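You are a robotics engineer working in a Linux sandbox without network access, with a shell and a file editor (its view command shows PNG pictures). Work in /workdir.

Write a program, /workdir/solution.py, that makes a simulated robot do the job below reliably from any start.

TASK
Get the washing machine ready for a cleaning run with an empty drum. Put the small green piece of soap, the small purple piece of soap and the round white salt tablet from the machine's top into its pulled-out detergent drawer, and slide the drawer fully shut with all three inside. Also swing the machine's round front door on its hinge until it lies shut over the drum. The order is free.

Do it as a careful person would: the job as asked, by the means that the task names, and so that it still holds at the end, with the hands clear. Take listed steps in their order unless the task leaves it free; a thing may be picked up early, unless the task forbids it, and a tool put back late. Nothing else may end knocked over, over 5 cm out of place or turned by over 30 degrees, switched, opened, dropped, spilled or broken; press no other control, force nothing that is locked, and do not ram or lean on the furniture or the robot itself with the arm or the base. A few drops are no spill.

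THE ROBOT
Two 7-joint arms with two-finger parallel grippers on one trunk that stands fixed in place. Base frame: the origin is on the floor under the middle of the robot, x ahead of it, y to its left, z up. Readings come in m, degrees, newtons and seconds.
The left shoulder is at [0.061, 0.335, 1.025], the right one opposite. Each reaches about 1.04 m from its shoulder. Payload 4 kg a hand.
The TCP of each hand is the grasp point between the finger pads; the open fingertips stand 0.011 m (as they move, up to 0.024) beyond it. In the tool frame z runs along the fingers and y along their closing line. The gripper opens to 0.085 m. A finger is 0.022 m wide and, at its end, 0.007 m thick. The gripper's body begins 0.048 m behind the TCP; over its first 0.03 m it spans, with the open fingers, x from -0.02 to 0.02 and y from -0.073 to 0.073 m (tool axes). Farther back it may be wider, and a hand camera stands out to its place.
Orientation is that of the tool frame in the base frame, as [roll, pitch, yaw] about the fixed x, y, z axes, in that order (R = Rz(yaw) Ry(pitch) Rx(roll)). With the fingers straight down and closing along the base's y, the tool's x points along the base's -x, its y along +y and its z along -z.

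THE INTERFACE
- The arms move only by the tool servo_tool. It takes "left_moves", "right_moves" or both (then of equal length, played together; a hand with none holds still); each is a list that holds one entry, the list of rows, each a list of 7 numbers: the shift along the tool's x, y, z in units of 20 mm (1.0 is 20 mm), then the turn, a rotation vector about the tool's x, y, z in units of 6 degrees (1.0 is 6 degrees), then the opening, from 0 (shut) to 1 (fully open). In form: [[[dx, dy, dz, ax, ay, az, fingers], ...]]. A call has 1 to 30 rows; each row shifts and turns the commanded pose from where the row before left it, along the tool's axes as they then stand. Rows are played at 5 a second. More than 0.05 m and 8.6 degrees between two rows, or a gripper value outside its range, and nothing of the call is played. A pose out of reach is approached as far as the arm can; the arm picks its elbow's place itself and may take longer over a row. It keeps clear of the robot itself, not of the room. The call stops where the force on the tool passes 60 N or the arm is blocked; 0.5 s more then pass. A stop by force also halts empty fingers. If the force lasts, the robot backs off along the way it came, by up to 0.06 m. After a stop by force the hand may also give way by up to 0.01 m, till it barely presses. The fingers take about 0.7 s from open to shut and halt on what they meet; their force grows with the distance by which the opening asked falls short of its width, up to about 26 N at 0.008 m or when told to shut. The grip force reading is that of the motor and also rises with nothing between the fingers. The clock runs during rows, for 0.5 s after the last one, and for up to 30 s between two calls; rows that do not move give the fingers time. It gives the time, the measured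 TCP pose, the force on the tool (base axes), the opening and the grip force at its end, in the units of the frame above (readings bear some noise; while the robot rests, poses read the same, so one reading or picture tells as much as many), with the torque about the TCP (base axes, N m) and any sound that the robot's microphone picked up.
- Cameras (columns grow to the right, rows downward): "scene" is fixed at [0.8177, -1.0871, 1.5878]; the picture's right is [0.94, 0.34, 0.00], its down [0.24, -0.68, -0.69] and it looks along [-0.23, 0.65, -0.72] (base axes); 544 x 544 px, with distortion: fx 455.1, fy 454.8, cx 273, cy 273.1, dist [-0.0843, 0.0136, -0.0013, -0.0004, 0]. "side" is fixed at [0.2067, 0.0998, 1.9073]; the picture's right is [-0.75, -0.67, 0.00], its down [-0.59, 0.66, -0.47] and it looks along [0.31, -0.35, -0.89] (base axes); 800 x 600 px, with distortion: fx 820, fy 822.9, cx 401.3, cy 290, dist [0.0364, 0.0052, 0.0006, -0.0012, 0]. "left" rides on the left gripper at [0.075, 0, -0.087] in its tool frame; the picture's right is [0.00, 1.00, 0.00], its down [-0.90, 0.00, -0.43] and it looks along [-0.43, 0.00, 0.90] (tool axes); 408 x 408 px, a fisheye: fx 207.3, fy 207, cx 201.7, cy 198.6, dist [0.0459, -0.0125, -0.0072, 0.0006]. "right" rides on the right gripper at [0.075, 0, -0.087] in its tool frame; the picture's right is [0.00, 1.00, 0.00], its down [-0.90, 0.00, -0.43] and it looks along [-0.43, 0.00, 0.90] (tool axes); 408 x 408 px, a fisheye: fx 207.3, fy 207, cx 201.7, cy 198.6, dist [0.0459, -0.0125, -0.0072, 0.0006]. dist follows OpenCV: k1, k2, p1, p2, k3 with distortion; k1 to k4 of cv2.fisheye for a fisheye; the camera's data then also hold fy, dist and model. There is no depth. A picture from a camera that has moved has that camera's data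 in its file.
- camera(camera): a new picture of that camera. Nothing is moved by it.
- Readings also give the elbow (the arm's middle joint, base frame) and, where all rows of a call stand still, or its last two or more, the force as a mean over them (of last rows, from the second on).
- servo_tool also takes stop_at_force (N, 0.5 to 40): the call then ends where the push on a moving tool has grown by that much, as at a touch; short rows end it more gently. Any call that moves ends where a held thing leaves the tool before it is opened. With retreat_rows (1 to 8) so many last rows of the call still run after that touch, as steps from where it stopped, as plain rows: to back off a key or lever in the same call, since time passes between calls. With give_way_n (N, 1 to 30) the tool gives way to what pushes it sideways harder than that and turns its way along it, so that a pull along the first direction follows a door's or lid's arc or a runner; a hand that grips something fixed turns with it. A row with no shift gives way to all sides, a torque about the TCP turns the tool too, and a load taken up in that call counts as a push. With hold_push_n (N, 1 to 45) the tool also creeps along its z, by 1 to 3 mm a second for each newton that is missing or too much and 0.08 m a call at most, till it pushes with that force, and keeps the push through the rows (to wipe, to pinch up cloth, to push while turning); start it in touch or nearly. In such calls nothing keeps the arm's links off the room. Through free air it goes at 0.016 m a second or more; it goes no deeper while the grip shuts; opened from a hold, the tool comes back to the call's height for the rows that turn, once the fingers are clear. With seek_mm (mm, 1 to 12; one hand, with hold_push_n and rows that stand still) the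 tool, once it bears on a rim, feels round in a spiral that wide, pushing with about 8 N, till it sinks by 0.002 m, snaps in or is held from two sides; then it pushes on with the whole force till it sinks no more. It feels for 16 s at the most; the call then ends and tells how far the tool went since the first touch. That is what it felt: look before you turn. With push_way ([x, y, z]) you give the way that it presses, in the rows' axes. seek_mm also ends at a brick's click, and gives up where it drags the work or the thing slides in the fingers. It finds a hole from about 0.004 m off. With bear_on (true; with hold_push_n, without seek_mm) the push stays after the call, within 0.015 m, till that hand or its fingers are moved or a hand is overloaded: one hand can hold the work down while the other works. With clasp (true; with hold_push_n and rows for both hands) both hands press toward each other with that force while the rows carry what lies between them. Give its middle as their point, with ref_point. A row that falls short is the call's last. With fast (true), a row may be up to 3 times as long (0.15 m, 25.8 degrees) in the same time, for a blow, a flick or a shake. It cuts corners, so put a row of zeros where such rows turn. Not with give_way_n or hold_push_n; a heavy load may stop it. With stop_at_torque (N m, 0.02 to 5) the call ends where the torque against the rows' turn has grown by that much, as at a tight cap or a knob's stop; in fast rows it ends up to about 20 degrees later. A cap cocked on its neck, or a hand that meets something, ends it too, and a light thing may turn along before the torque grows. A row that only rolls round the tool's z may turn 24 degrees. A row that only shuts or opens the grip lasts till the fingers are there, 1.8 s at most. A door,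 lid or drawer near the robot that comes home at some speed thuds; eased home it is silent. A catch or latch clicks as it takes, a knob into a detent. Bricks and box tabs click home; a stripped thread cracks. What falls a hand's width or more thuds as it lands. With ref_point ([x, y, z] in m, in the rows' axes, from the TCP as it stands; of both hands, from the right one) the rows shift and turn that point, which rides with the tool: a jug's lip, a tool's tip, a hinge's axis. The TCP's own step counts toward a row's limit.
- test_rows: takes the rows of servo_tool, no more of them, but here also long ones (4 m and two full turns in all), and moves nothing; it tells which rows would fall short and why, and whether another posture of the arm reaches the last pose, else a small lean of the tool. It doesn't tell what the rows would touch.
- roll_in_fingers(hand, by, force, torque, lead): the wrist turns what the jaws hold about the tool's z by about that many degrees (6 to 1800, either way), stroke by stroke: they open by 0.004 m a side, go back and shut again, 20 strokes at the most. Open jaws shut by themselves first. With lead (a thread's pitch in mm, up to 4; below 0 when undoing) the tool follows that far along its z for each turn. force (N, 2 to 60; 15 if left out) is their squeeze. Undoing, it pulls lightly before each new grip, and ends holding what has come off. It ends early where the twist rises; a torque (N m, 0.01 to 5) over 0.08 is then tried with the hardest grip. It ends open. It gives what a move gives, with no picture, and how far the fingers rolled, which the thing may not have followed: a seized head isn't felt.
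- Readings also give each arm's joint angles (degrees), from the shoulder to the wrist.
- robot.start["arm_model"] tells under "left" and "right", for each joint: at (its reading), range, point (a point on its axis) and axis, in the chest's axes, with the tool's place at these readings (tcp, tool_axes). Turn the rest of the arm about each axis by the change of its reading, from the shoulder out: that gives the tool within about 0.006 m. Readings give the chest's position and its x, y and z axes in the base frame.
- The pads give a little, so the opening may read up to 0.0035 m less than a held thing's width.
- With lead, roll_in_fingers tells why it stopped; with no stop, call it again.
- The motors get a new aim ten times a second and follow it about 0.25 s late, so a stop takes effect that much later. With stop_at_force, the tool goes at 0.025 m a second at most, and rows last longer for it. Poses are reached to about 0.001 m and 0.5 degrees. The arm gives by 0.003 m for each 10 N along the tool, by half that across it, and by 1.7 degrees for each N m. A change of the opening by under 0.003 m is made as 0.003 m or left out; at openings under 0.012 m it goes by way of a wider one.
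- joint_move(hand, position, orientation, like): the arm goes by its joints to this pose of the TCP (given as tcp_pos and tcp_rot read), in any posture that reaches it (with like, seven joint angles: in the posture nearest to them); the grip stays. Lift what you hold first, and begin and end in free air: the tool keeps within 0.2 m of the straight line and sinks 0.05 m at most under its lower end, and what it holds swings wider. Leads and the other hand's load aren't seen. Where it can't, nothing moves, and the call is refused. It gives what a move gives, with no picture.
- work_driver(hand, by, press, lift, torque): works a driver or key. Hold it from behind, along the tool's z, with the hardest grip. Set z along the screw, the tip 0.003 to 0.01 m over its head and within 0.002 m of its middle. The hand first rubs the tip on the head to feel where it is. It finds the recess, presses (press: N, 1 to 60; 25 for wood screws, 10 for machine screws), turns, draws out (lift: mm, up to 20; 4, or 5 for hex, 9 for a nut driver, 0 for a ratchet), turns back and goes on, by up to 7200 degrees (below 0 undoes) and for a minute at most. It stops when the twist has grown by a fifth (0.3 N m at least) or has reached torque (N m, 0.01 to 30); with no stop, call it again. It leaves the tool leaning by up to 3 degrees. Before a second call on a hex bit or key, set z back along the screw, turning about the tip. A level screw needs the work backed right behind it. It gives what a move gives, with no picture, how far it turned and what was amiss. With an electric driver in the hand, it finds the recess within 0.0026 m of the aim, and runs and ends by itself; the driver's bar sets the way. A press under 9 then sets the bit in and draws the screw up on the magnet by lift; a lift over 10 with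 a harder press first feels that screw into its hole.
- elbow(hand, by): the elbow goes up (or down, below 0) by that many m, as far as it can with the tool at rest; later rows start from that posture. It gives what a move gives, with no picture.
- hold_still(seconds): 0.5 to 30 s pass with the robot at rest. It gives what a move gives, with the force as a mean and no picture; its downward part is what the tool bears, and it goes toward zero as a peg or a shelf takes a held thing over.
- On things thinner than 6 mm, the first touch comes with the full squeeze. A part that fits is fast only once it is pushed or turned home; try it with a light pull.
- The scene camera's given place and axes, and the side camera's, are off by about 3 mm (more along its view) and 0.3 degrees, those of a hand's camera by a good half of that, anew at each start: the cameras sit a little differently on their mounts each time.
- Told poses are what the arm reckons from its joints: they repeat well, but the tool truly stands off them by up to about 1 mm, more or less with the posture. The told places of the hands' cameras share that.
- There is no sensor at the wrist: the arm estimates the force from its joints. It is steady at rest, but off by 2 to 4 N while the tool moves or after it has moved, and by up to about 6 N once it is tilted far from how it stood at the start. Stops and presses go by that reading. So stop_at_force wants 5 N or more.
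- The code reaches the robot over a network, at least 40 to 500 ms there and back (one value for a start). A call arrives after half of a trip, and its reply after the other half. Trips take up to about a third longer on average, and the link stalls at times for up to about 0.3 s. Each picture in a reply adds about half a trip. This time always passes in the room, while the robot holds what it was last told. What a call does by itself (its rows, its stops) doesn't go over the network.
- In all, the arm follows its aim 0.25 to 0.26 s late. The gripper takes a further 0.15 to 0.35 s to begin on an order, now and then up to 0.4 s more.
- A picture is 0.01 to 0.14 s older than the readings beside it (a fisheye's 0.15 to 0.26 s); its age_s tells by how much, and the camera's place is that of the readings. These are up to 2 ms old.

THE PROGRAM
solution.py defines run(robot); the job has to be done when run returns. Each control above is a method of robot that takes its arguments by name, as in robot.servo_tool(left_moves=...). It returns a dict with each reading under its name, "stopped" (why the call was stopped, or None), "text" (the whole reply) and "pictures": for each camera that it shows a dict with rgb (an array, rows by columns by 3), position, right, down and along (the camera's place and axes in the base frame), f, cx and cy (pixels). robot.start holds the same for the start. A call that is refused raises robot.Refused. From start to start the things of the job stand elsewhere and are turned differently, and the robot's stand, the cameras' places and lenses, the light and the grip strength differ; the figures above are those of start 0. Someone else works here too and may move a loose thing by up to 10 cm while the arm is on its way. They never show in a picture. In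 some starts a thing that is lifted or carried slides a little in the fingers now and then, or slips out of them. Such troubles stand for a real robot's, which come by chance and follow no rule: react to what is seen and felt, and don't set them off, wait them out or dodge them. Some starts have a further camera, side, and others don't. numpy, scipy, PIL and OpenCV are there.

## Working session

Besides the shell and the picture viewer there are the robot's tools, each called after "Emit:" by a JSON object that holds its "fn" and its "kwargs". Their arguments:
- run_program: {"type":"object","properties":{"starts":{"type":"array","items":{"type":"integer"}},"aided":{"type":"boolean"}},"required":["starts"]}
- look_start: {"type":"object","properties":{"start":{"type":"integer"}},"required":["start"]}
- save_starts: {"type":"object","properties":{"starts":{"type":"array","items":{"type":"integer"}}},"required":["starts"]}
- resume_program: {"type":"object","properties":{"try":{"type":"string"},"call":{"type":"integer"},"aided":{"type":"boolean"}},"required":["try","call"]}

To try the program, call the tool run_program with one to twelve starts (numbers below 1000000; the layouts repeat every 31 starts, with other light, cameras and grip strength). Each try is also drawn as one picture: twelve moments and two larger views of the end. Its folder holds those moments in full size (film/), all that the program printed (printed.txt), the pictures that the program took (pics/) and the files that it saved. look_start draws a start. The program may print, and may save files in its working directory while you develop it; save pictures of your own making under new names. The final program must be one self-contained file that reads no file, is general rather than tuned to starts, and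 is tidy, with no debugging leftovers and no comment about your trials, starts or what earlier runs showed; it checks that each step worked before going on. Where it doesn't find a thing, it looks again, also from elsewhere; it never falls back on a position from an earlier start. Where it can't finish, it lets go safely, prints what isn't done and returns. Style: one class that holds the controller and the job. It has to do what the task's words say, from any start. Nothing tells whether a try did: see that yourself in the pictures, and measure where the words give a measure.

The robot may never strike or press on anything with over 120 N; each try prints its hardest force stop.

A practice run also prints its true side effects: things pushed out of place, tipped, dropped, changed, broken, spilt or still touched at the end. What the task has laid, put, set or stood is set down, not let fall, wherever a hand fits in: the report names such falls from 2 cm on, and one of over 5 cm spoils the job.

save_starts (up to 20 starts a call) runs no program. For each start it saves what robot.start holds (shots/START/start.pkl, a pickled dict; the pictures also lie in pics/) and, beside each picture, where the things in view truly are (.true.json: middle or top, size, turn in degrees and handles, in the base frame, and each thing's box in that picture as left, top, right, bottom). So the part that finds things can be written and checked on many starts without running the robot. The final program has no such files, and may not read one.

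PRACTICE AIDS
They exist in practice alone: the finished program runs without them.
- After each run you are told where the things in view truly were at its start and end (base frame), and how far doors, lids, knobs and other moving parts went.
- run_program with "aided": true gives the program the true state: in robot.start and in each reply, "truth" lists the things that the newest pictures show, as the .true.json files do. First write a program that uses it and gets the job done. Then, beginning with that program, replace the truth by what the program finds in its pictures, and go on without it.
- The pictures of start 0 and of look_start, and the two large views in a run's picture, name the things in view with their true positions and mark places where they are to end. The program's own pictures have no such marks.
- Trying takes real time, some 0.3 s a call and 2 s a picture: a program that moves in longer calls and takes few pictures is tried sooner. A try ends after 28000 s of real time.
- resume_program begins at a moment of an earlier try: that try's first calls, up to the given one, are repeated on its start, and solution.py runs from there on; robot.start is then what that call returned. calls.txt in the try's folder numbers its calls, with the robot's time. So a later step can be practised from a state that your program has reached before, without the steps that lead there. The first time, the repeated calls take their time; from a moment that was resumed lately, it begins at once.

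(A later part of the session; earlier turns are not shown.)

View /workdir/runs/004_start2/film.png

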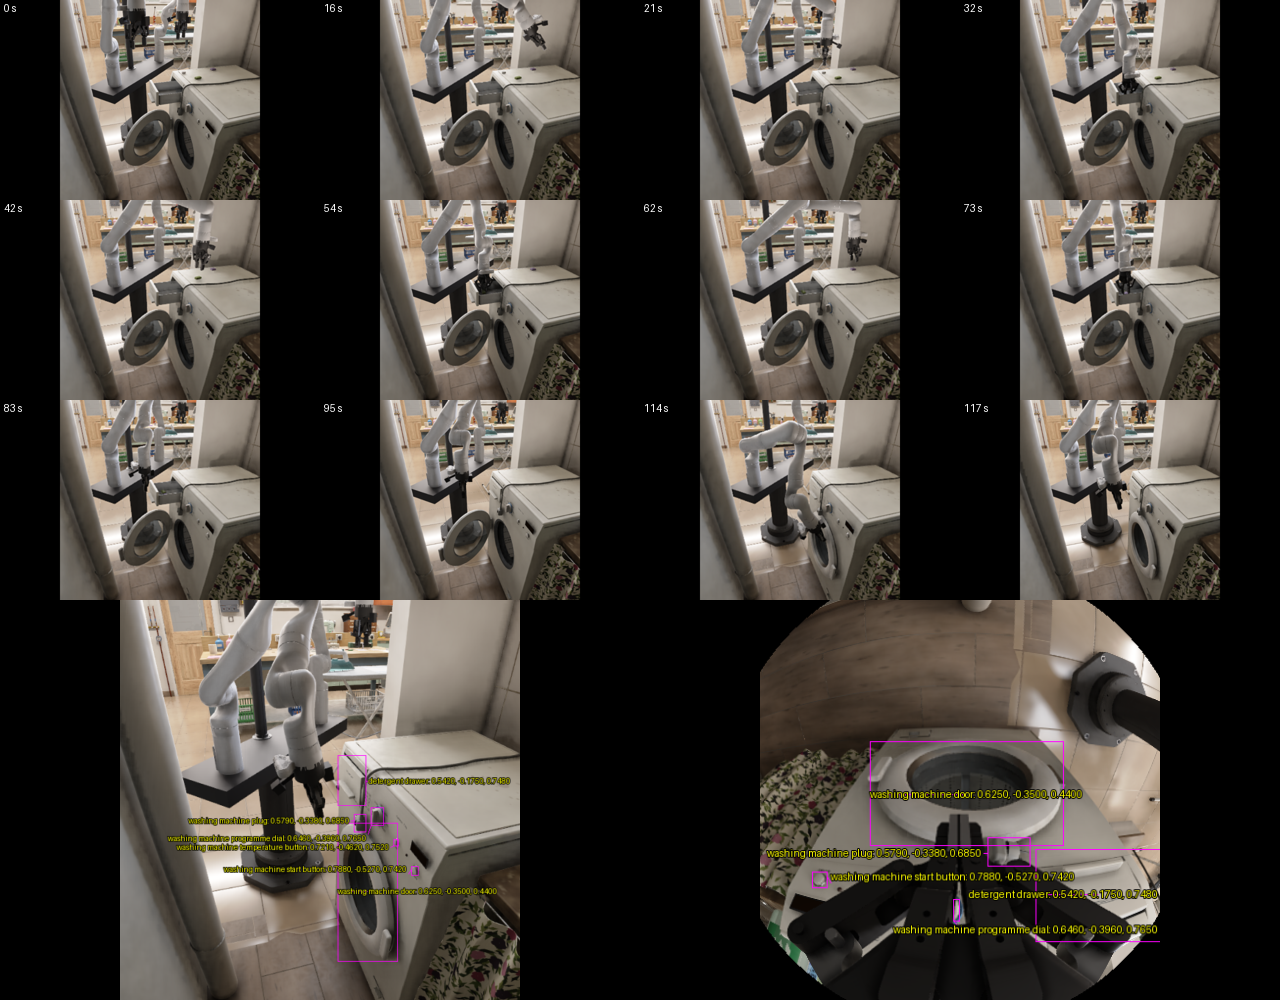

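Emit:
{"fn": "run_program", "kwargs": {"starts": [1,4,6,8,11,12,13,14,19,27,28,29], "aided": true}}

```text
start 1: the program ran to its end; ended at 144 s after 96 calls; force stops 0; side effects: none; picture: runs/005_start1/film.png
truly, at the start (base frame, m): salt tablet middle [0.767, -0.071, 0.858], turned -12.0 degrees; detergent drawer top [0.519, -0.269, 0.72], turned -45.0 degrees; soap end middle [0.734, 0.064, 0.857], turned -174.0 degrees; soap end middle [0.679, -0.201, 0.857], turned -24.0 degrees; detergent drawer middle [0.506, -0.281, 0.748], slid to 0.15 (shut 0.0, open 0.16); washing machine door middle [0.483, -0.422, 0.44], turned to 60.0 degrees (shut 0.0, open 150.0); iron plug middle [0.581, 0.268, 0.948], turned -135.0 degrees
truly, at the end (base frame, m): salt tablet middle [0.586, -0.131, 0.728], turned -73.0 degrees; soap end middle [0.621, -0.166, 0.727], turned 135.0 degrees; soap end middle [0.655, -0.2, 0.727], turned -45.0 degrees; detergent drawer middle [0.612, -0.175, 0.748], slid to -0.0 (shut 0.0, open 0.16); washing machine door middle [0.696, -0.35, 0.44], turned to -0.0 degrees (shut 0.0, open 150.0); washing machine programme dial middle [0.717, -0.396, 0.765], turned to -0.0 degrees (shut 0.0, open 315.0); washing machine plug middle [0.65, -0.338, 0.685], turned -149.0 degrees; washing machine start button middle [0.859, -0.527, 0.742], slid to -0.0 (shut 0.0, open 0.003); iron plug middle [0.581, 0.268, 0.948], turned -135.0 degrees
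truly, parts that move: detergent drawer slides from 0 (shut) to 160 (open) mm: 150 at the start, -0 to 150 on the way, -0 at the end; washing machine door turns from 0 (shut) to 150 (open) degrees: 60 at the start, -0 to 60 on the way, -0 at the end; washing machine programme dial turns from 0 (shut) to 315 (open) degrees: -0 at the start, -0 to -0 on the way, -0 at the end; washing machine temperature button slides from 0 (shut) to 3 (open) mm: -0 at the start, -0 to -0 on the way, -0 at the end; washer tap turns from 0 (shut) to 170 (open) degrees: -0 at the start, -0 to -0 on the way, -0 at the end; washing machine start button slides from 0 (shut) to 3 (open) mm: -0 at the start, -0 to -0 on the way, -0 at the end; washing machine drum turns from 0 (shut) to 360 (open) degrees: 0 at the start, 0 to 0 on the way, 0 at the end
55.0, 32.4, -90.1] el [-0.12 -0.19  1.35] stopped in row 21 (right hand): the force on the tool changed by as much as was asked; the commanded pose now lies on the row's line, as far along as the tool got ['heard: thud', "stopped in row 21 (right hand): the force on the tool changed by as much as was asked; the commanded pose now lies on the row's line, as far along as the tool got"]
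[{'name': 'detergent drawer', 'centre': [0.612, -0.175, 0.748], 'handles': [[0.549, -0.238, 0.727]], 'moves': 'slides', 'axis': [-0.71, -0.71, 0.0], 'now': -0.0, 'shut_open': [0.0, 0.16]}]
[{'name': 'detergent drawer', 'centre': [0.612, -0.175, 0.748], 'handles': [[0.549, -0.238, 0.727]], 'moves': 'slides', 'axis': [-0.71, -0.71, 0.0], 'now': -0.0, 'shut_open': [0.0, 0.16]}]
  t 118.1 [  0.1007  -0.1201   0.8793 -89.7542 -10.4001] err [ 0.4 -0.5 -0.7] gap 0.0 27.1 F [-1.1, -0.5, 1.6] q [16.3, 29.8, 36.4, 107.7, -36.2, 47.9, -94.5] el [-0.13 -0.24  1.39] None []
  t 120.2 [   0.1201   -0.2202    0.7999 -100.0997   -0.2   ] err [-0.1 -0.2 -0.1] gap 0.0 27.6 F [-0.7, 0.2, 2.0] q [10.5, 38.9, 38.7, 113.2, -37.2, 40.8, -93.8] el [-0.08 -0.2   1.35] None []
  t 124.0 [   0.1052   -0.3134    0.6014 -134.7409  -11.8001] err [-0.3  0.2  0.2] gap 0.0 27.3 F [-2.3, 0.5, 2.5] q [-10.6, 68.2, 28.7, 130.2, -129.2, 40.5, -26.7] el [ 0.09 -0.21  1.18] None []
  t 140.4 [  0.3208  -0.0416   0.5949 -90.3523 -29.5003] err [-19.  -19.8  -0.4] gap 0.0 27.6 F [-2.8, -2.8, 4.0] q [-13.9, 79.0, 19.6, 64.7, -71.9, 47.5, -63.4] el [ 0.12 -0.21  1.1 ] stopped in row 18 (right hand): the force on the tool changed by as much as was asked; the commanded pose now lies on the row's line, as far along as the tool got ['heard: click', "stopped in row 18 (right hand): the force on the tool changed by as much as was asked; the commanded pose now lies on the row's line, as far along as the tool got"]
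[{'name': 'washing machine door', 'centre': [0.696, -0.35, 0.44], 'handles': [[0.83, -0.534, 0.44]], 'moves': 'turns', 'axis': [0.0, 0.0, -1.0], 'pivot': [0.527, -0.201, 0.44], 'now': -0.0, 'shut_open': [0.0, 150.0]}]
  t 143.5 [  0.2492  -0.1622   0.7992 -90.092  -10.6004] err [-2.1 -1.  -0.8] gap 0.0 27.3 F [-1.0, 0.4, 1.6] q [-0.4, 49.8, 38.4, 89.6, -49.2, 54.9, -76.4] el [-0.   -0.2   1.29] None []
[{'name': 'washing machine door', 'centre': [0.696, -0.35, 0.44], 'handles': [[0.83, -0.534, 0.44]], 'moves': 'turns', 'axis': [0.0, 0.0, -1.0], 'pivot': [0.527, -0.201, 0.44], 'now': -0.0, 'shut_open': [0.0, 150.0]}]

start 4: the program ran to its end; ended at 149 s after 99 calls; force stops 0; side effects: none; picture: runs/005_start4/film.png
truly, at the start (base frame, m): salt tablet middle [0.704, -0.016, 0.858], turned 164.0 degrees; detergent drawer top [0.484, -0.233, 0.72], turned -45.0 degrees; soap end middle [0.713, 0.064, 0.857], turned -59.0 degrees; soap end middle [1.007, -0.287, 0.857], turned 6.0 degrees; detergent drawer middle [0.471, -0.246, 0.748], slid to 0.15 (shut 0.0, open 0.16); washing machine door middle [0.447, -0.387, 0.44], turned to 60.0 degrees (shut 0.0, open 150.0); washing machine cord middle [0.837, -0.084, 0.83]
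truly, at the end (base frame, m): salt tablet middle [0.62, -0.166, 0.728], turned 90.0 degrees; detergent drawer top [0.59, -0.127, 0.72], turned -45.0 degrees; soap end middle [0.55, -0.095, 0.727], turned -45.0 degrees; soap end middle [0.585, -0.13, 0.727], turned -45.0 degrees; detergent drawer middle [0.577, -0.14, 0.748], slid to -0.0 (shut 0.0, open 0.16); washing machine door middle [0.447, -0.387, 0.44], turned to 60.0 degrees (shut 0.0, open 150.0); washing machine plug middle [0.614, -0.303, 0.685], turned -149.0 degrees; washing machine programme dial middle [0.681, -0.361, 0.765], turned to -0.0 degrees (shut 0.0, open 315.0); washing machine temperature button middle [0.757, -0.427, 0.752], slid to -0.0 (shut 0.0, open 0.003)
truly, parts that move: detergent drawer slides from 0 (shut) to 160 (open) mm: 150 at the start, -0 to 150 on the way, -0 at the end; washing machine door turns from 0 (shut) to 150 (open) degrees: 60 at the start, 60 to 60 on the way, 60 at the end; washing machine programme dial turns from 0 (shut) to 315 (open) degrees: -0 at the start, -0 to -0 on the way, -0 at the end; washing machine temperature button slides from 0 (shut) to 3 (open) mm: -0 at the start, -0 to -0 on the way, -0 at the end; washer tap turns from 0 (shut) to 170 (open) degrees: -0 at the start, -0 to -0 on the way, -0 at the end; washing machine start button slides from 0 (shut) to 3 (open) mm: -0 at the start, -0 to -0 on the way, -0 at the end
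 0.6 -0.7  0.7] gap 0.0 29.4 F [-1.6, 1.6, -0.6] q [8.5, 23.1, 17.7, 114.0, -23.7, 40.1, -109.5] el [-0.08 -0.29  1.41] None []
  t 140.0 [  0.1198  -0.2198   0.7995 -99.8002   0.1   ] err [ 0.   0.3 -0.5] gap 0.0 29.4 F [0.1, 2.2, -0.6] q [4.4, 32.2, 22.6, 120.8, -23.1, 31.3, -109.7] el [-0.04 -0.25  1.38] None []
  t 144.0 [   0.1072   -0.3148    0.7383 -135.0408  -11.6008] err [  0.1  -2.2 137.1] gap 0.0 29.3 F [-1.1, 1.4, -1.0] q [-49.0, 41.5, -24.8, 141.7, -44.6, -15.4, -104.0] el [ 0.09 -0.45  1.34] stopped in row 8 (right hand): the arm was blocked (upper arm on something outside); the commanded pose is now the measured one ['the right upper arm leant on something, up to 51 N', 'hardest press of base, trunk or arm so far: 47 N', 'stops so far: 1', 'stopped in row 8 (right hand): the arm was blocked (upper arm on something outside); the commanded pose is now the measured one']
  t 147.0 [   0.1213   -0.3098    0.7308 -134.3179  -12.7068] err [-349.7  -68.3  135.5] gap 0.0 29.8 F [-1.1, 0.3, -0.3] q [-47.2, 43.2, -23.1, 140.6, -38.2, -17.0, -109.6] el [ 0.1  -0.44  1.33] stopped in row 1 (right hand): the arm was blocked (upper arm on something outside); the commanded pose is now the measured one ['the right upper arm leant on something, up to 80 N', 'hardest press of base, trunk or arm so far: 78 N', 'stops so far: 2', 'stopped in row 1 (right hand): the arm was blocked (upper arm on something outside); the commanded pose is now the measured one']
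[{'name': 'washing machine door', 'centre': [0.447, -0.387, 0.44], 'handles': [[0.355, -0.595, 0.44]], 'moves': 'turns', 'axis': [0.0, 0.0, -1.0], 'pivot': [0.491, -0.166, 0.44], 'now': 60.0, 'shut_open': [0.0, 150.0]}]
  t 148.4 [   0.1211   -0.32      0.7308 -134.3273  -12.6042] err [-204.2  -22.   -69.2] gap 0.0 29.7 F [-1.2, 1.5, -0.7] q [-49.4, 43.0, -22.9, 140.7, -36.7, -16.0, -108.7] el [ 0.1  -0.45  1.33] stopped in row 2 (right hand): the arm was blocked (upper arm on something outside); the commanded pose is now the measured one ['the right upper arm leant on something, up to 34 N', 'hardest press of base, trunk or arm so far: 78 N', 'stops so far: 3', 'stopped in row 2 (right hand): the arm was blocked (upper arm on something outside); the commanded pose is now the measured one']
[{'name': 'washing machine door', 'centre': [0.447, -0.387, 0.44], 'handles': [[0.355, -0.595, 0.44]], 'moves': 'turns', 'axis': [0.0, 0.0, -1.0], 'pivot': [0.491, -0.166, 0.44], 'now': 60.0, 'shut_open': [0.0, 150.0]}]

start 6: the program ran to its end; ended at 154 s after 112 calls; force stops 0; side effects: none; picture: runs/005_start6/film.png
truly, at the start (base frame, m): salt tablet middle [0.819, 0.142, 0.858], turned -98.0 degrees; detergent drawer top [0.519, -0.269, 0.72], turned -45.0 degrees; soap end middle [0.89, 0.098, 0.857], turned 63.0 degrees; soap end middle [0.855, 0.031, 0.857], turned 95.0 degrees; detergent drawer middle [0.506, -0.281, 0.748], slid to 0.15 (shut 0.0, open 0.16); washing machine door middle [0.483, -0.422, 0.44], turned to 60.0 degrees (shut 0.0, open 150.0); washing machine programme dial middle [0.717, -0.396, 0.765], turned to -0.0 degrees (shut 0.0, open 315.0); iron plug middle [0.581, 0.268, 0.948], turned -135.0 degrees;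 washing machine plug middle [0.65, -0.338, 0.685], turned -149.0 degrees; washing machine temperature button middle [0.792, -0.462, 0.752], slid to -0.0 (shut 0.0, open 0.003)
truly, at the end (base frame, m): soap end middle [0.621, -0.165, 0.727], turned -45.0 degrees; soap end middle [0.656, -0.201, 0.727], turned 44.0 degrees; detergent drawer middle [0.612, -0.175, 0.748], slid to -0.0 (shut 0.0, open 0.16); washing machine door middle [0.696, -0.35, 0.44], turned to -0.0 degrees (shut 0.0, open 150.0); washing machine programme dial middle [0.717, -0.396, 0.765], turned to -0.0 degrees (shut 0.0, open 315.0); washing machine plug middle [0.65, -0.338, 0.685], turned -149.0 degrees; washing machine temperature button middle [0.792, -0.462, 0.752], slid to -0.0 (shut 0.0, open 0.003); washing machine start button middle [0.859, -0.527, 0.742], slid to -0.0 (shut 0.0, open 0.003); iron plug middle [0.581, 0.268, 0.948], turned -135.0 degrees
truly, parts that move: detergent drawer slides from 0 (shut) to 160 (open) mm: 150 at the start, -0 to 150 on the way, -0 at the end; washing machine door turns from 0 (shut) to 150 (open) degrees: 60 at the start, -0 to 60 on the way, -0 at the end; washing machine programme dial turns from 0 (shut) to 315 (open) degrees: -0 at the start, -0 to -0 on the way, -0 at the end; washing machine temperature button slides from 0 (shut) to 3 (open) mm: -0 at the start, -0 to -0 on the way, -0 at the end; washer tap turns from 0 (shut) to 170 (open) degrees: -0 at the start, -0 to -0 on the way, -0 at the end; washing machine start button slides from 0 (shut) to 3 (open) mm: -0 at the start, -0 to -0 on the way, -0 at the end; washing machine drum turns from 0 (shut) to 360 (open) degrees: 0 at the start, 0 to 0 on the way, 0 at the end
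 110.8, -53.3, 30.7, -91.2] el [-0.11 -0.19  1.36] stopped in row 21 (right hand): the force on the tool changed by as much as was asked; the commanded pose now lies on the row's line, as far along as the tool got ['heard: thud', "stopped in row 21 (right hand): the force on the tool changed by as much as was asked; the commanded pose now lies on the row's line, as far along as the tool got"]
[{'name': 'detergent drawer', 'centre': [0.612, -0.175, 0.748], 'handles': [[0.549, -0.238, 0.727]], 'moves': 'slides', 'axis': [-0.71, -0.71, 0.0], 'now': -0.0, 'shut_open': [0.0, 0.16]}]
[{'name': 'detergent drawer', 'centre': [0.612, -0.175, 0.748], 'handles': [[0.549, -0.238, 0.727]], 'moves': 'slides', 'axis': [-0.71, -0.71, 0.0], 'now': -0.0, 'shut_open': [0.0, 0.16]}]
  t 130.3 [  0.0993  -0.1198   0.88   -89.9    -10.3   ] err [-0.4  0.7  0. ] gap 0.0 21.2 F [0.3, -0.4, 1.5] q [14.6, 29.2, 33.7, 107.4, -34.3, 47.6, -96.5] el [-0.13 -0.25  1.39] None []
  t 132.0 [  0.1211  -0.2203   0.7993 -99.8005  -0.3   ] err [ 0.6 -1.  -0.7] gap 0.0 21.2 F [0.4, 0.4, -0.2] q [8.7, 38.3, 36.1, 113.1, -35.2, 39.7, -95.2] el [-0.08 -0.21  1.35] None []
  t 135.4 [   0.1061   -0.3148    0.6016 -134.9412  -11.9001] err [-0.7 -1.4  0.4] gap 0.0 20.9 F [0.6, 0.1, 1.0] q [-12.8, 67.5, 26.3, 130.2, -131.1, 38.8, -23.8] el [ 0.09 -0.22  1.18] None []
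  t 151.4 [  0.3195  -0.0423   0.5947 -90.3523 -29.7009] err [-20.4 -19.3  -0.6] gap 0.0 15.5 F [0.0, -2.3, 3.1] q [-15.6, 78.6, 16.1, 64.9, -68.7, 45.6, -64.0] el [ 0.12 -0.22  1.11] stopped in row 18 (right hand): the force on the tool changed by as much as was asked; the commanded pose now lies on the row's line, as far along as the tool got ['heard: click', "stopped in row 18 (right hand): the force on the tool changed by as much as was asked; the commanded pose now lies on the row's line, as far along as the tool got"]
[{'name': 'washing machine door', 'centre': [0.696, -0.35, 0.44], 'handles': [[0.83, -0.534, 0.44]], 'moves': 'turns', 'axis': [0.0, 0.0, -1.0], 'pivot': [0.527, -0.201, 0.44], 'now': -0.0, 'shut_open': [0.0, 150.0]}]
  t 154.1 [  0.2491  -0.161    0.7998 -89.8894 -10.3004] err [-1.3 -0.1 -0.2] gap 0.0 20.6 F [0.8, -0.6, 1.7] q [-1.6, 49.2, 35.7, 89.2, -46.6, 53.6, -78.4] el [-0.   -0.21  1.3 ] None []
[{'name': 'washing machine door', 'centre': [0.696, -0.35, 0.44], 'handles': [[0.83, -0.534, 0.44]], 'moves': 'turns', 'axis': [0.0, 0.0, -1.0], 'pivot': [0.527, -0.201, 0.44], 'now': -0.0, 'shut_open': [0.0, 150.0]}]

start 8: the program ran to its end; ended at 147 s after 99 calls; force stops 0; side effects: none; picture: runs/005_start8/film.png
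truly, at the start (base frame, m): salt tablet middle [0.722, 0.139, 0.858], turned 72.0 degrees; detergent drawer top [0.448, -0.269, 0.72], turned -45.0 degrees; soap end middle [0.808, -0.014, 0.857], turned -154.0 degrees; soap end middle [0.656, -0.143, 0.857], turned -39.0 degrees; detergent drawer middle [0.435, -0.282, 0.748], slid to 0.15 (shut 0.0, open 0.16); washing machine door middle [0.412, -0.422, 0.44], turned to 60.0 degrees (shut 0.0, open 150.0); iron plug middle [0.51, 0.268, 0.948], turned -135.0 degrees; washing machine programme dial middle [0.646, -0.396, 0.765], turned to -0.0 degrees (shut 0.0, open 315.0)
truly, at the end (base frame, m): salt tablet middle [0.55, -0.168, 0.728], turned -46.0 degrees; soap end middle [0.514, -0.132, 0.727], turned 135.0 degrees; soap end middle [0.585, -0.203, 0.727], turned -44.0 degrees; detergent drawer middle [0.542, -0.175, 0.748], slid to -0.0 (shut 0.0, open 0.16); washing machine door middle [0.625, -0.35, 0.44], turned to -0.0 degrees (shut 0.0, open 150.0); washing machine programme dial middle [0.646, -0.396, 0.765], turned to -0.0 degrees (shut 0.0, open 315.0); washing machine plug middle [0.579, -0.338, 0.685], turned -149.0 degrees; washing machine temperature button middle [0.721, -0.462, 0.752], slid to -0.0 (shut 0.0, open 0.003); washing machine start button middle [0.788, -0.528, 0.742], slid to -0.0 (shut 0.0, open 0.003); iron plug middle [0.51, 0.268, 0.948], turned -135.0 degrees
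truly, parts that move: detergent drawer slides from 0 (shut) to 160 (open) mm: 150 at the start, -0 to 150 on the way, -0 at the end; washing machine door turns from 0 (shut) to 150 (open) degrees: 60 at the start, -0 to 60 on the way, -0 at the end; washing machine programme dial turns from 0 (shut) to 315 (open) degrees: -0 at the start, -0 to -0 on the way, -0 at the end; washing machine temperature button slides from 0 (shut) to 3 (open) mm: -0 at the start, -0 to -0 on the way, -0 at the end; washer tap turns from 0 (shut) to 170 (open) degrees: -0 at the start, -0 to -0 on the way, -0 at the end; washing machine start button slides from 0 (shut) to 3 (open) mm: -0 at the start, -0 to -0 on the way, -0 at the end; washing machine drum turns from 0 (shut) to 360 (open) degrees: 0 at the start, 0 to 0 on the way, 0 at the end
24.3, -60.2, 21.3, -82.3] el [-0.07 -0.18  1.38] stopped in row 21 (right hand): the force on the tool changed by as much as was asked; the commanded pose now lies on the row's line, as far along as the tool got ['heard: thud', "stopped in row 21 (right hand): the force on the tool changed by as much as was asked; the commanded pose now lies on the row's line, as far along as the tool got"]
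[{'name': 'detergent drawer', 'centre': [0.542, -0.175, 0.748], 'handles': [[0.479, -0.238, 0.727]], 'moves': 'slides', 'axis': [-0.71, -0.71, 0.0], 'now': -0.0, 'shut_open': [0.0, 0.16]}]
[{'name': 'detergent drawer', 'centre': [0.542, -0.175, 0.748], 'handles': [[0.479, -0.238, 0.727]], 'moves': 'slides', 'axis': [-0.71, -0.71, 0.0], 'now': -0.0, 'shut_open': [0.0, 0.16]}]
  t 121.6 [  0.1009  -0.1208   0.8799 -89.9636 -10.5001] err [ 0.  -1.2 -0.1] gap 0.0 24.9 F [0.7, 1.1, 0.4] q [13.3, 21.4, 32.3, 119.8, -32.1, 41.5, -94.0] el [-0.1  -0.24  1.41] None []
  t 123.5 [   0.1201   -0.2196    0.8003 -100.1003    0.2   ] err [0.4 0.2 0.3] gap 0.0 24.8 F [1.6, -0.2, 0.9] q [6.0, 32.2, 34.3, 125.3, -34.2, 32.0, -91.1] el [-0.04 -0.2   1.38] None []
  t 127.4 [   0.1073   -0.3129    0.6007 -134.6     -12.3   ] err [ 1.5 -0.9 -0.5] gap 0.0 24.7 F [0.4, 1.7, 2.0] q [-21.2, 71.4, 26.1, 139.3, -138.3, 49.4, -5.3] el [ 0.18 -0.21  1.16] None []
  t 143.4 [  0.3202  -0.0412   0.5941 -90.1506 -29.6   ] err [-19.1 -19.1  -1.2] gap 0.0 21.1 F [-0.4, 1.0, 1.7] q [-20.0, 73.5, 10.5, 81.3, -74.4, 38.7, -47.4] el [ 0.18 -0.2   1.14] stopped in row 18 (right hand): the force on the tool changed by as much as was asked; the commanded pose now lies on the row's line, as far along as the tool got ['heard: click', "stopped in row 18 (right hand): the force on the tool changed by as much as was asked; the commanded pose now lies on the row's line, as far along as the tool got"]
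[{'name': 'washing machine door', 'centre': [0.625, -0.35, 0.44], 'handles': [[0.759, -0.535, 0.44]], 'moves': 'turns', 'axis': [0.0, 0.0, -1.0], 'pivot': [0.456, -0.202, 0.44], 'now': -0.0, 'shut_open': [0.0, 150.0]}]
  t 146.3 [  0.2491  -0.1606   0.8002 -90.1    -10.1   ] err [-1.   0.2  0.2] gap 0.0 25.1 F [1.2, 0.1, 1.3] q [-4.0, 42.8, 33.5, 102.5, -46.0, 47.1, -71.3] el [ 0.03 -0.19  1.33] None []
[{'name': 'washing machine door', 'centre': [0.625, -0.35, 0.44], 'handles': [[0.759, -0.535, 0.44]], 'moves': 'turns', 'axis': [0.0, 0.0, -1.0], 'pivot': [0.456, -0.202, 0.44], 'now': -0.0, 'shut_open': [0.0, 150.0]}]

start 11: the program ran to its end; ended at 138 s after 86 calls; force stops 0; side effects: none; picture: runs/005_start11/film.png
truly, at the start (base frame, m): salt tablet middle [0.692, -0.11, 0.858], turned 157.0 degrees; detergent drawer top [0.448, -0.269, 0.72], turned -45.0 degrees; soap end middle [0.868, 0.106, 0.857], turned -135.0 degrees; soap end middle [0.661, -0.067, 0.857], turned -65.0 degrees; detergent drawer middle [0.435, -0.282, 0.748], slid to 0.15 (shut 0.0, open 0.16); washing machine door middle [0.412, -0.422, 0.44], turned to 60.0 degrees (shut 0.0, open 150.0); washing machine cord middle [0.802, -0.12, 0.83]; washing machine programme dial middle [0.646, -0.396, 0.765], turned to -0.0 degrees (shut 0.0, open 315.0); washing machine temperature button middle [0.721, -0.462, 0.752], slid to -0.0 (shut 0.0, open 0.003)
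truly, at the end (base frame, m): salt tablet middle [0.516, -0.132, 0.728], turned 90.0 degrees; soap end middle [0.55, -0.166, 0.727], turned 135.0 degrees; soap end middle [0.586, -0.203, 0.727], turned -45.0 degrees; detergent drawer middle [0.542, -0.175, 0.748], slid to -0.0 (shut 0.0, open 0.16); washing machine door middle [0.625, -0.35, 0.44], turned to -0.0 degrees (shut 0.0, open 150.0); washing machine programme dial middle [0.646, -0.396, 0.765], turned to -0.0 degrees (shut 0.0, open 315.0); washing machine plug middle [0.579, -0.338, 0.685], turned -149.0 degrees; washing machine temperature button middle [0.721, -0.462, 0.752], slid to -0.0 (shut 0.0, open 0.003); washing machine start button middle [0.788, -0.528, 0.742], slid to -0.0 (shut 0.0, open 0.003)
truly, parts that move: detergent drawer slides from 0 (shut) to 160 (open) mm: 150 at the start, -0 to 150.1 on the way, -0 at the end; washing machine door turns from 0 (shut) to 150 (open) degrees: 60 at the start, -0 to 60 on the way, -0 at the end; washing machine programme dial turns from 0 (shut) to 315 (open) degrees: -0 at the start, -0 to -0 on the way, -0 at the end; washing machine temperature button slides from 0 (shut) to 3 (open) mm: -0 at the start, -0 to -0 on the way, -0 at the end; washer tap turns from 0 (shut) to 170 (open) degrees: -0 at the start, -0 to -0 on the way, -0 at the end; washing machine start button slides from 0 (shut) to 3 (open) mm: -0 at the start, -0 to -0 on the way, -0 at the end; washing machine drum turns from 0 (shut) to 360 (open) degrees: 0 at the start, 0 to 0 on the way, 0 at the end
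 -59.8, 21.9, -82.8] el [-0.07 -0.18  1.38] stopped in row 21 (right hand): the force on the tool changed by as much as was asked; the commanded pose now lies on the row's line, as far along as the tool got ['heard: thud', "stopped in row 21 (right hand): the force on the tool changed by as much as was asked; the commanded pose now lies on the row's line, as far along as the tool got"]
[{'name': 'detergent drawer', 'centre': [0.542, -0.175, 0.748], 'handles': [[0.479, -0.238, 0.727]], 'moves': 'slides', 'axis': [-0.71, -0.71, 0.0], 'now': -0.0, 'shut_open': [0.0, 0.16]}]
[{'name': 'detergent drawer', 'centre': [0.542, -0.175, 0.748], 'handles': [[0.479, -0.238, 0.727]], 'moves': 'slides', 'axis': [-0.71, -0.71, 0.0], 'now': -0.0, 'shut_open': [0.0, 0.16]}]
  t 112.2 [  0.1006  -0.1207   0.8796 -89.7814 -10.7   ] err [-0.1 -0.9 -0.4] gap 0.0 21.4 F [-0.2, 0.4, -1.4] q [13.3, 21.4, 32.3, 120.1, -32.5, 41.2, -93.5] el [-0.1  -0.24  1.42] None []
  t 114.1 [  0.1205  -0.2208   0.8007 -99.9003   0.2   ] err [-0.2 -0.9  0.7] gap 0.0 20.5 F [0.9, 2.7, 0.2] q [5.8, 32.2, 34.3, 125.4, -34.4, 32.0, -90.5] el [-0.04 -0.2   1.38] None []
  t 118.4 [   0.1059   -0.3131    0.6008 -135.0832  -12.0003] err [ 0.4 -0.1 -0.4] gap 0.0 21.1 F [-0.3, -0.7, -0.8] q [-20.4, 71.6, 26.4, 139.6, -139.0, 49.6, -5.8] el [ 0.18 -0.21  1.15] None []
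  t 134.7 [  0.3194  -0.0408   0.5953 -90.1994 -30.1006] err [-19.4 -18.2   0. ] gap 0.0 16.2 F [-1.6, -0.5, -0.9] q [-19.6, 73.5, 11.6, 81.5, -75.8, 40.0, -46.6] el [ 0.18 -0.2   1.14] stopped in row 18 (right hand): the force on the tool changed by as much as was asked; the commanded pose now lies on the row's line, as far along as the tool got ['heard: click', "stopped in row 18 (right hand): the force on the tool changed by as much as was asked; the commanded pose now lies on the row's line, as far along as the tool got"]
[{'name': 'washing machine door', 'centre': [0.625, -0.35, 0.44], 'handles': [[0.759, -0.535, 0.44]], 'moves': 'turns', 'axis': [0.0, 0.0, -1.0], 'pivot': [0.456, -0.202, 0.44], 'now': -0.0, 'shut_open': [0.0, 150.0]}]
  t 137.6 [  0.25    -0.1606   0.801  -90.1701 -10.1002] err [-0.4 -0.4  1. ] gap 0.0 21.5 F [0.0, 1.3, -0.8] q [-3.2, 42.9, 34.6, 102.7, -46.9, 47.1, -70.7] el [ 0.03 -0.18  1.33] None []
[{'name': 'washing machine door', 'centre': [0.625, -0.35, 0.44], 'handles': [[0.759, -0.535, 0.44]], 'moves': 'turns', 'axis': [0.0, 0.0, -1.0], 'pivot': [0.456, -0.202, 0.44], 'now': -0.0, 'shut_open': [0.0, 150.0]}]

start 12: the program ran to its end; ended at 113 s after 85 calls; force stops 0; side effects: none; picture: runs/005_start12/film.png
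truly, at the start (base frame, m): salt tablet middle [0.727, -0.255, 0.858], turned 58.0 degrees; detergent drawer top [0.448, -0.269, 0.72], turned -45.0 degrees; soap end middle [0.898, -0.123, 0.857], turned -5.0 degrees; soap end middle [0.793, -0.269, 0.857], turned -149.0 degrees; detergent drawer middle [0.435, -0.282, 0.748], slid to 0.15 (shut 0.0, open 0.16); washing machine door middle [0.412, -0.422, 0.44], turned to 60.0 degrees (shut 0.0, open 150.0); iron plug middle [0.51, 0.268, 0.948], turned -135.0 degrees; washing machine programme dial middle [0.646, -0.396, 0.765], turned to -0.0 degrees (shut 0.0, open 315.0)
truly, at the end (base frame, m): salt tablet middle [0.586, -0.203, 0.728], turned 60.0 degrees; soap end middle [0.55, -0.167, 0.727], turned -45.0 degrees; soap end middle [0.515, -0.131, 0.727], turned 135.0 degrees; detergent drawer middle [0.542, -0.175, 0.748], slid to -0.0 (shut 0.0, open 0.16); washing machine door middle [0.412, -0.422, 0.44], turned to 60.0 degrees (shut 0.0, open 150.0); washing machine programme dial middle [0.646, -0.396, 0.765], turned to -0.0 degrees (shut 0.0, open 315.0); washing machine plug middle [0.579, -0.338, 0.685], turned -149.0 degrees; iron plug middle [0.51, 0.268, 0.948], turned -135.0 degrees; washing machine start button middle [0.788, -0.528, 0.742], slid to -0.0 (shut 0.0, open 0.003)
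truly, parts that move: detergent drawer slides from 0 (shut) to 160 (open) mm: 150 at the start, -0 to 150 on the way, -0 at the end; washing machine door turns from 0 (shut) to 150 (open) degrees: 60 at the start, 60 to 60 on the way, 60 at the end; washing machine programme dial turns from 0 (shut) to 315 (open) degrees: -0 at the start, -0 to -0 on the way, -0 at the end; washing machine temperature button slides from 0 (shut) to 3 (open) mm: -0 at the start, -0 to -0 on the way, -0 at the end; washer tap turns from 0 (shut) to 170 (open) degrees: -0 at the start, -0 to -0 on the way, -0 at the end; washing machine start button slides from 0 (shut) to 3 (open) mm: -0 at the start, -0 to -0 on the way, -0 at the end
', 'axis': [-0.71, -0.71, 0.0], 'now': -0.0, 'shut_open': [0.0, 0.16]}]
[{'name': 'detergent drawer', 'centre': [0.542, -0.175, 0.748], 'handles': [[0.479, -0.238, 0.727]], 'moves': 'slides', 'axis': [-0.71, -0.71, 0.0], 'now': -0.0, 'shut_open': [0.0, 0.16]}]
  t 103.5 [  0.1006  -0.1205   0.8805 -89.6911 -10.5004] err [ 0.  -0.7  0.5] gap 0.0 17.4 F [0.6, 0.4, 0.3] q [12.5, 20.8, 30.6, 120.3, -30.8, 40.2, -95.2] el [-0.1  -0.25  1.42] None []
  t 105.1 [  0.1198  -0.2202   0.7998 -99.9007   0.1   ] err [-0.3  0.  -0.2] gap 0.0 16.9 F [0.1, -0.6, -0.3] q [4.5, 32.0, 32.5, 125.2, -33.0, 31.7, -92.0] el [-0.04 -0.2   1.38] None []
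  t 108.4 [   0.1071   -0.3152    0.7433 -134.9622  -11.7011] err [ -0.2  -2.4 142.1] gap 0.0 16.4 F [1.3, 0.7, -1.1] q [-70.6, 45.4, -39.6, 142.6, -62.9, -22.2, -74.4] el [ 0.08 -0.51  1.32] stopped in row 8 (right hand): the arm was blocked (upper arm on something outside); the commanded pose is now the measured one ['the right upper arm leant on something, up to 37 N', 'stops so far: 1', 'stopped in row 8 (right hand): the arm was blocked (upper arm on something outside); the commanded pose is now the measured one']
  t 110.0 [   0.1211   -0.3206    0.7455 -135.3483  -12.7217] err [-357.5  -75.8  150.2] gap 0.0 17.0 F [-0.5, -0.4, 0.1] q [-71.1, 45.7, -40.6, 142.4, -60.2, -24.9, -76.6] el [ 0.07 -0.51  1.32] stopped in row 1 (right hand): the arm was blocked (upper arm on something outside); the commanded pose is now the measured one ['the right upper arm leant on something, up to 107 N', 'hardest press of base, trunk or arm so far: 106 N', 'stops so far: 2', 'stopped in row 1 (right hand): the arm was blocked (upper arm on something outside); the commanded pose is now the measured one']
[{'name': 'washing machine door', 'centre': [0.412, -0.422, 0.44], 'handles': [[0.319, -0.631, 0.44]], 'moves': 'turns', 'axis': [0.0, 0.0, -1.0], 'pivot': [0.456, -0.202, 0.44], 'now': 60.0, 'shut_open': [0.0, 150.0]}]
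  t 113.0 [  0.2501  -0.1604   0.7997 -89.7653 -10.0001] err [-0.2 -0.4 -0.3] gap 0.0 17.0 F [1.1, -1.5, 0.3] q [-15.2, 40.2, 15.9, 101.5, -31.2, 40.7, -83.4] el [ 0.05 -0.24  1.35] None ['the right upper arm leant on something, up to 46 N', 'hardest press of base, trunk or arm so far: 106 N', 'stops so far: 2']
[{'name': 'washing machine door', 'centre': [0.412, -0.422, 0.44], 'handles': [[0.319, -0.631, 0.44]], 'moves': 'turns', 'axis': [0.0, 0.0, -1.0], 'pivot': [0.456, -0.202, 0.44], 'now': 60.0, 'shut_open': [0.0, 150.0]}]

start 13: the program ran to its end; ended at 140 s after 98 calls; force stops 0; side effects: none; picture: runs/005_start13/film.png
truly, at the start (base frame, m): salt tablet middle [0.814, -0.269, 0.858], turned -37.0 degrees; detergent drawer top [0.519, -0.269, 0.72], turned -45.0 degrees; soap end middle [0.882, -0.225, 0.857], turned 60.0 degrees; soap end middle [0.915, 0.027, 0.857], turned 88.0 degrees; detergent drawer middle [0.506, -0.281, 0.748], slid to 0.15 (shut 0.0, open 0.16); washing machine door middle [0.483, -0.422, 0.44], turned to 60.0 degrees (shut 0.0, open 150.0); iron plug middle [0.581, 0.268, 0.948], turned -135.0 degrees
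truly, at the end (base frame, m): salt tablet middle [0.656, -0.201, 0.728], turned -90.0 degrees; soap end middle [0.586, -0.131, 0.727], turned -45.0 degrees; soap end middle [0.621, -0.165, 0.727], turned 45.0 degrees; detergent drawer middle [0.612, -0.175, 0.748], slid to -0.0 (shut 0.0, open 0.16); washing machine door middle [0.696, -0.35, 0.44], turned to -0.0 degrees (shut 0.0, open 150.0); washing machine programme dial middle [0.717, -0.396, 0.765], turned to -0.0 degrees (shut 0.0, open 315.0); washing machine plug middle [0.65, -0.338, 0.685], turned -149.0 degrees; washing machine temperature button middle [0.792, -0.462, 0.752], slid to -0.0 (shut 0.0, open 0.003); washing machine start button middle [0.859, -0.527, 0.742], slid to -0.0 (shut 0.0, open 0.003); iron plug middle [0.581, 0.268, 0.948], turned -135.0 degrees
truly, parts that move: detergent drawer slides from 0 (shut) to 160 (open) mm: 150 at the start, -0 to 150 on the way, -0 at the end; washing machine door turns from 0 (shut) to 150 (open) degrees: 60 at the start, -0 to 60 on the way, -0 at the end; washing machine programme dial turns from 0 (shut) to 315 (open) degrees: -0 at the start, -0 to -0 on the way, -0 at the end; washing machine temperature button slides from 0 (shut) to 3 (open) mm: -0 at the start, -0 to -0 on the way, -0 at the end; washer tap turns from 0 (shut) to 170 (open) degrees: -0 at the start, -0 to -0 on the way, -0 at the end; washing machine start button slides from 0 (shut) to 3 (open) mm: -0 at the start, -0 to -0 on the way, -0 at the end; washing machine drum turns from 0 (shut) to 360 (open) degrees: 0 at the start, 0 to 0 on the way, 0 at the end
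 -73.0, 50.5, -76.8] el [-0.19 -0.11  1.31] stopped in row 21 (right hand): the force on the tool changed by as much as was asked; the commanded pose now lies on the row's line, as far along as the tool got ['heard: thud', "stopped in row 21 (right hand): the force on the tool changed by as much as was asked; the commanded pose now lies on the row's line, as far along as the tool got"]
[{'name': 'detergent drawer', 'centre': [0.612, -0.175, 0.748], 'handles': [[0.549, -0.238, 0.727]], 'moves': 'slides', 'axis': [-0.71, -0.71, 0.0], 'now': -0.0, 'shut_open': [0.0, 0.16]}]
[{'name': 'detergent drawer', 'centre': [0.612, -0.175, 0.748], 'handles': [[0.549, -0.238, 0.727]], 'moves': 'slides', 'axis': [-0.71, -0.71, 0.0], 'now': -0.0, 'shut_open': [0.0, 0.16]}]
  t 115.8 [  0.0998  -0.1199   0.8812 -89.9715 -10.3002] err [-0.1  0.2  1.2] gap 0.0 35.5 F [-0.4, 0.9, 0.0] q [32.4, 39.0, 64.0, 108.2, -52.8, 60.5, -79.8] el [-0.17 -0.16  1.35] None []
  t 117.5 [   0.1191   -0.2203    0.7995 -100.2997   -0.1   ] err [-0.9  0.4 -0.5] gap 0.0 36.2 F [-0.5, 0.8, -0.7] q [23.7, 49.3, 62.9, 113.7, -55.9, 54.9, -76.7] el [-0.11 -0.12  1.29] None []
  t 120.5 [   0.1065   -0.3135    0.6003 -134.821   -12.1   ] err [ 0.5 -0.8 -0.9] gap 0.0 34.9 F [-1.4, -0.9, 0.2] q [1.4, 76.7, 45.6, 130.5, -121.9, 56.6, -41.4] el [ 0.05 -0.13  1.12] None []
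  t 136.5 [  0.3202  -0.0421   0.5944 -90.4514 -29.7003] err [-19.7 -19.7  -0.9] gap 0.0 34.9 F [-3.1, 0.2, 0.9] q [-4.5, 83.7, 41.4, 65.6, -91.9, 61.3, -60.6] el [ 0.08 -0.15  1.07] stopped in row 18 (right hand): the force on the tool changed by as much as was asked; the commanded pose now lies on the row's line, as far along as the tool got ['heard: click', "stopped in row 18 (right hand): the force on the tool changed by as much as was asked; the commanded pose now lies on the row's line, as far along as the tool got"]
[{'name': 'washing machine door', 'centre': [0.696, -0.35, 0.44], 'handles': [[0.83, -0.534, 0.44]], 'moves': 'turns', 'axis': [0.0, 0.0, -1.0], 'pivot': [0.527, -0.201, 0.44], 'now': -0.0, 'shut_open': [0.0, 150.0]}]
  t 139.3 [  0.2502  -0.1611   0.8003 -89.7177 -10.2   ] err [-0.6 -1.   0.3] gap 0.0 35.3 F [-0.9, -1.3, -1.1] q [9.8, 58.9, 61.1, 89.0, -65.5, 69.6, -67.3] el [-0.02 -0.13  1.24] None []
[{'name': 'washing machine door', 'centre': [0.696, -0.35, 0.44], 'handles': [[0.83, -0.534, 0.44]], 'moves': 'turns', 'axis': [0.0, 0.0, -1.0], 'pivot': [0.527, -0.201, 0.44], 'now': -0.0, 'shut_open': [0.0, 150.0]}]

start 14: the program ran to its end; ended at 135 s after 86 calls; force stops 0; side effects: none; picture: runs/005_start14/film.png
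truly, at the start (base frame, m): salt tablet middle [0.795, -0.342, 0.858], turned 82.0 degrees; detergent drawer top [0.519, -0.339, 0.72], turned -45.0 degrees; soap end middle [0.778, -0.093, 0.857], turned -68.0 degrees; soap end middle [0.861, -0.473, 0.857], turned -68.0 degrees; detergent drawer middle [0.506, -0.352, 0.748], slid to 0.15 (shut 0.0, open 0.16); washing machine door middle [0.483, -0.493, 0.44], turned to 60.0 degrees (shut 0.0, open 150.0); iron plug middle [0.581, 0.197, 0.948], turned -135.0 degrees; washing machine programme dial middle [0.717, -0.467, 0.765], turned to -0.0 degrees (shut 0.0, open 315.0); washing machine plug middle [0.65, -0.409, 0.685], turned -149.0 degrees; washing machine cord middle [0.872, -0.191, 0.83]
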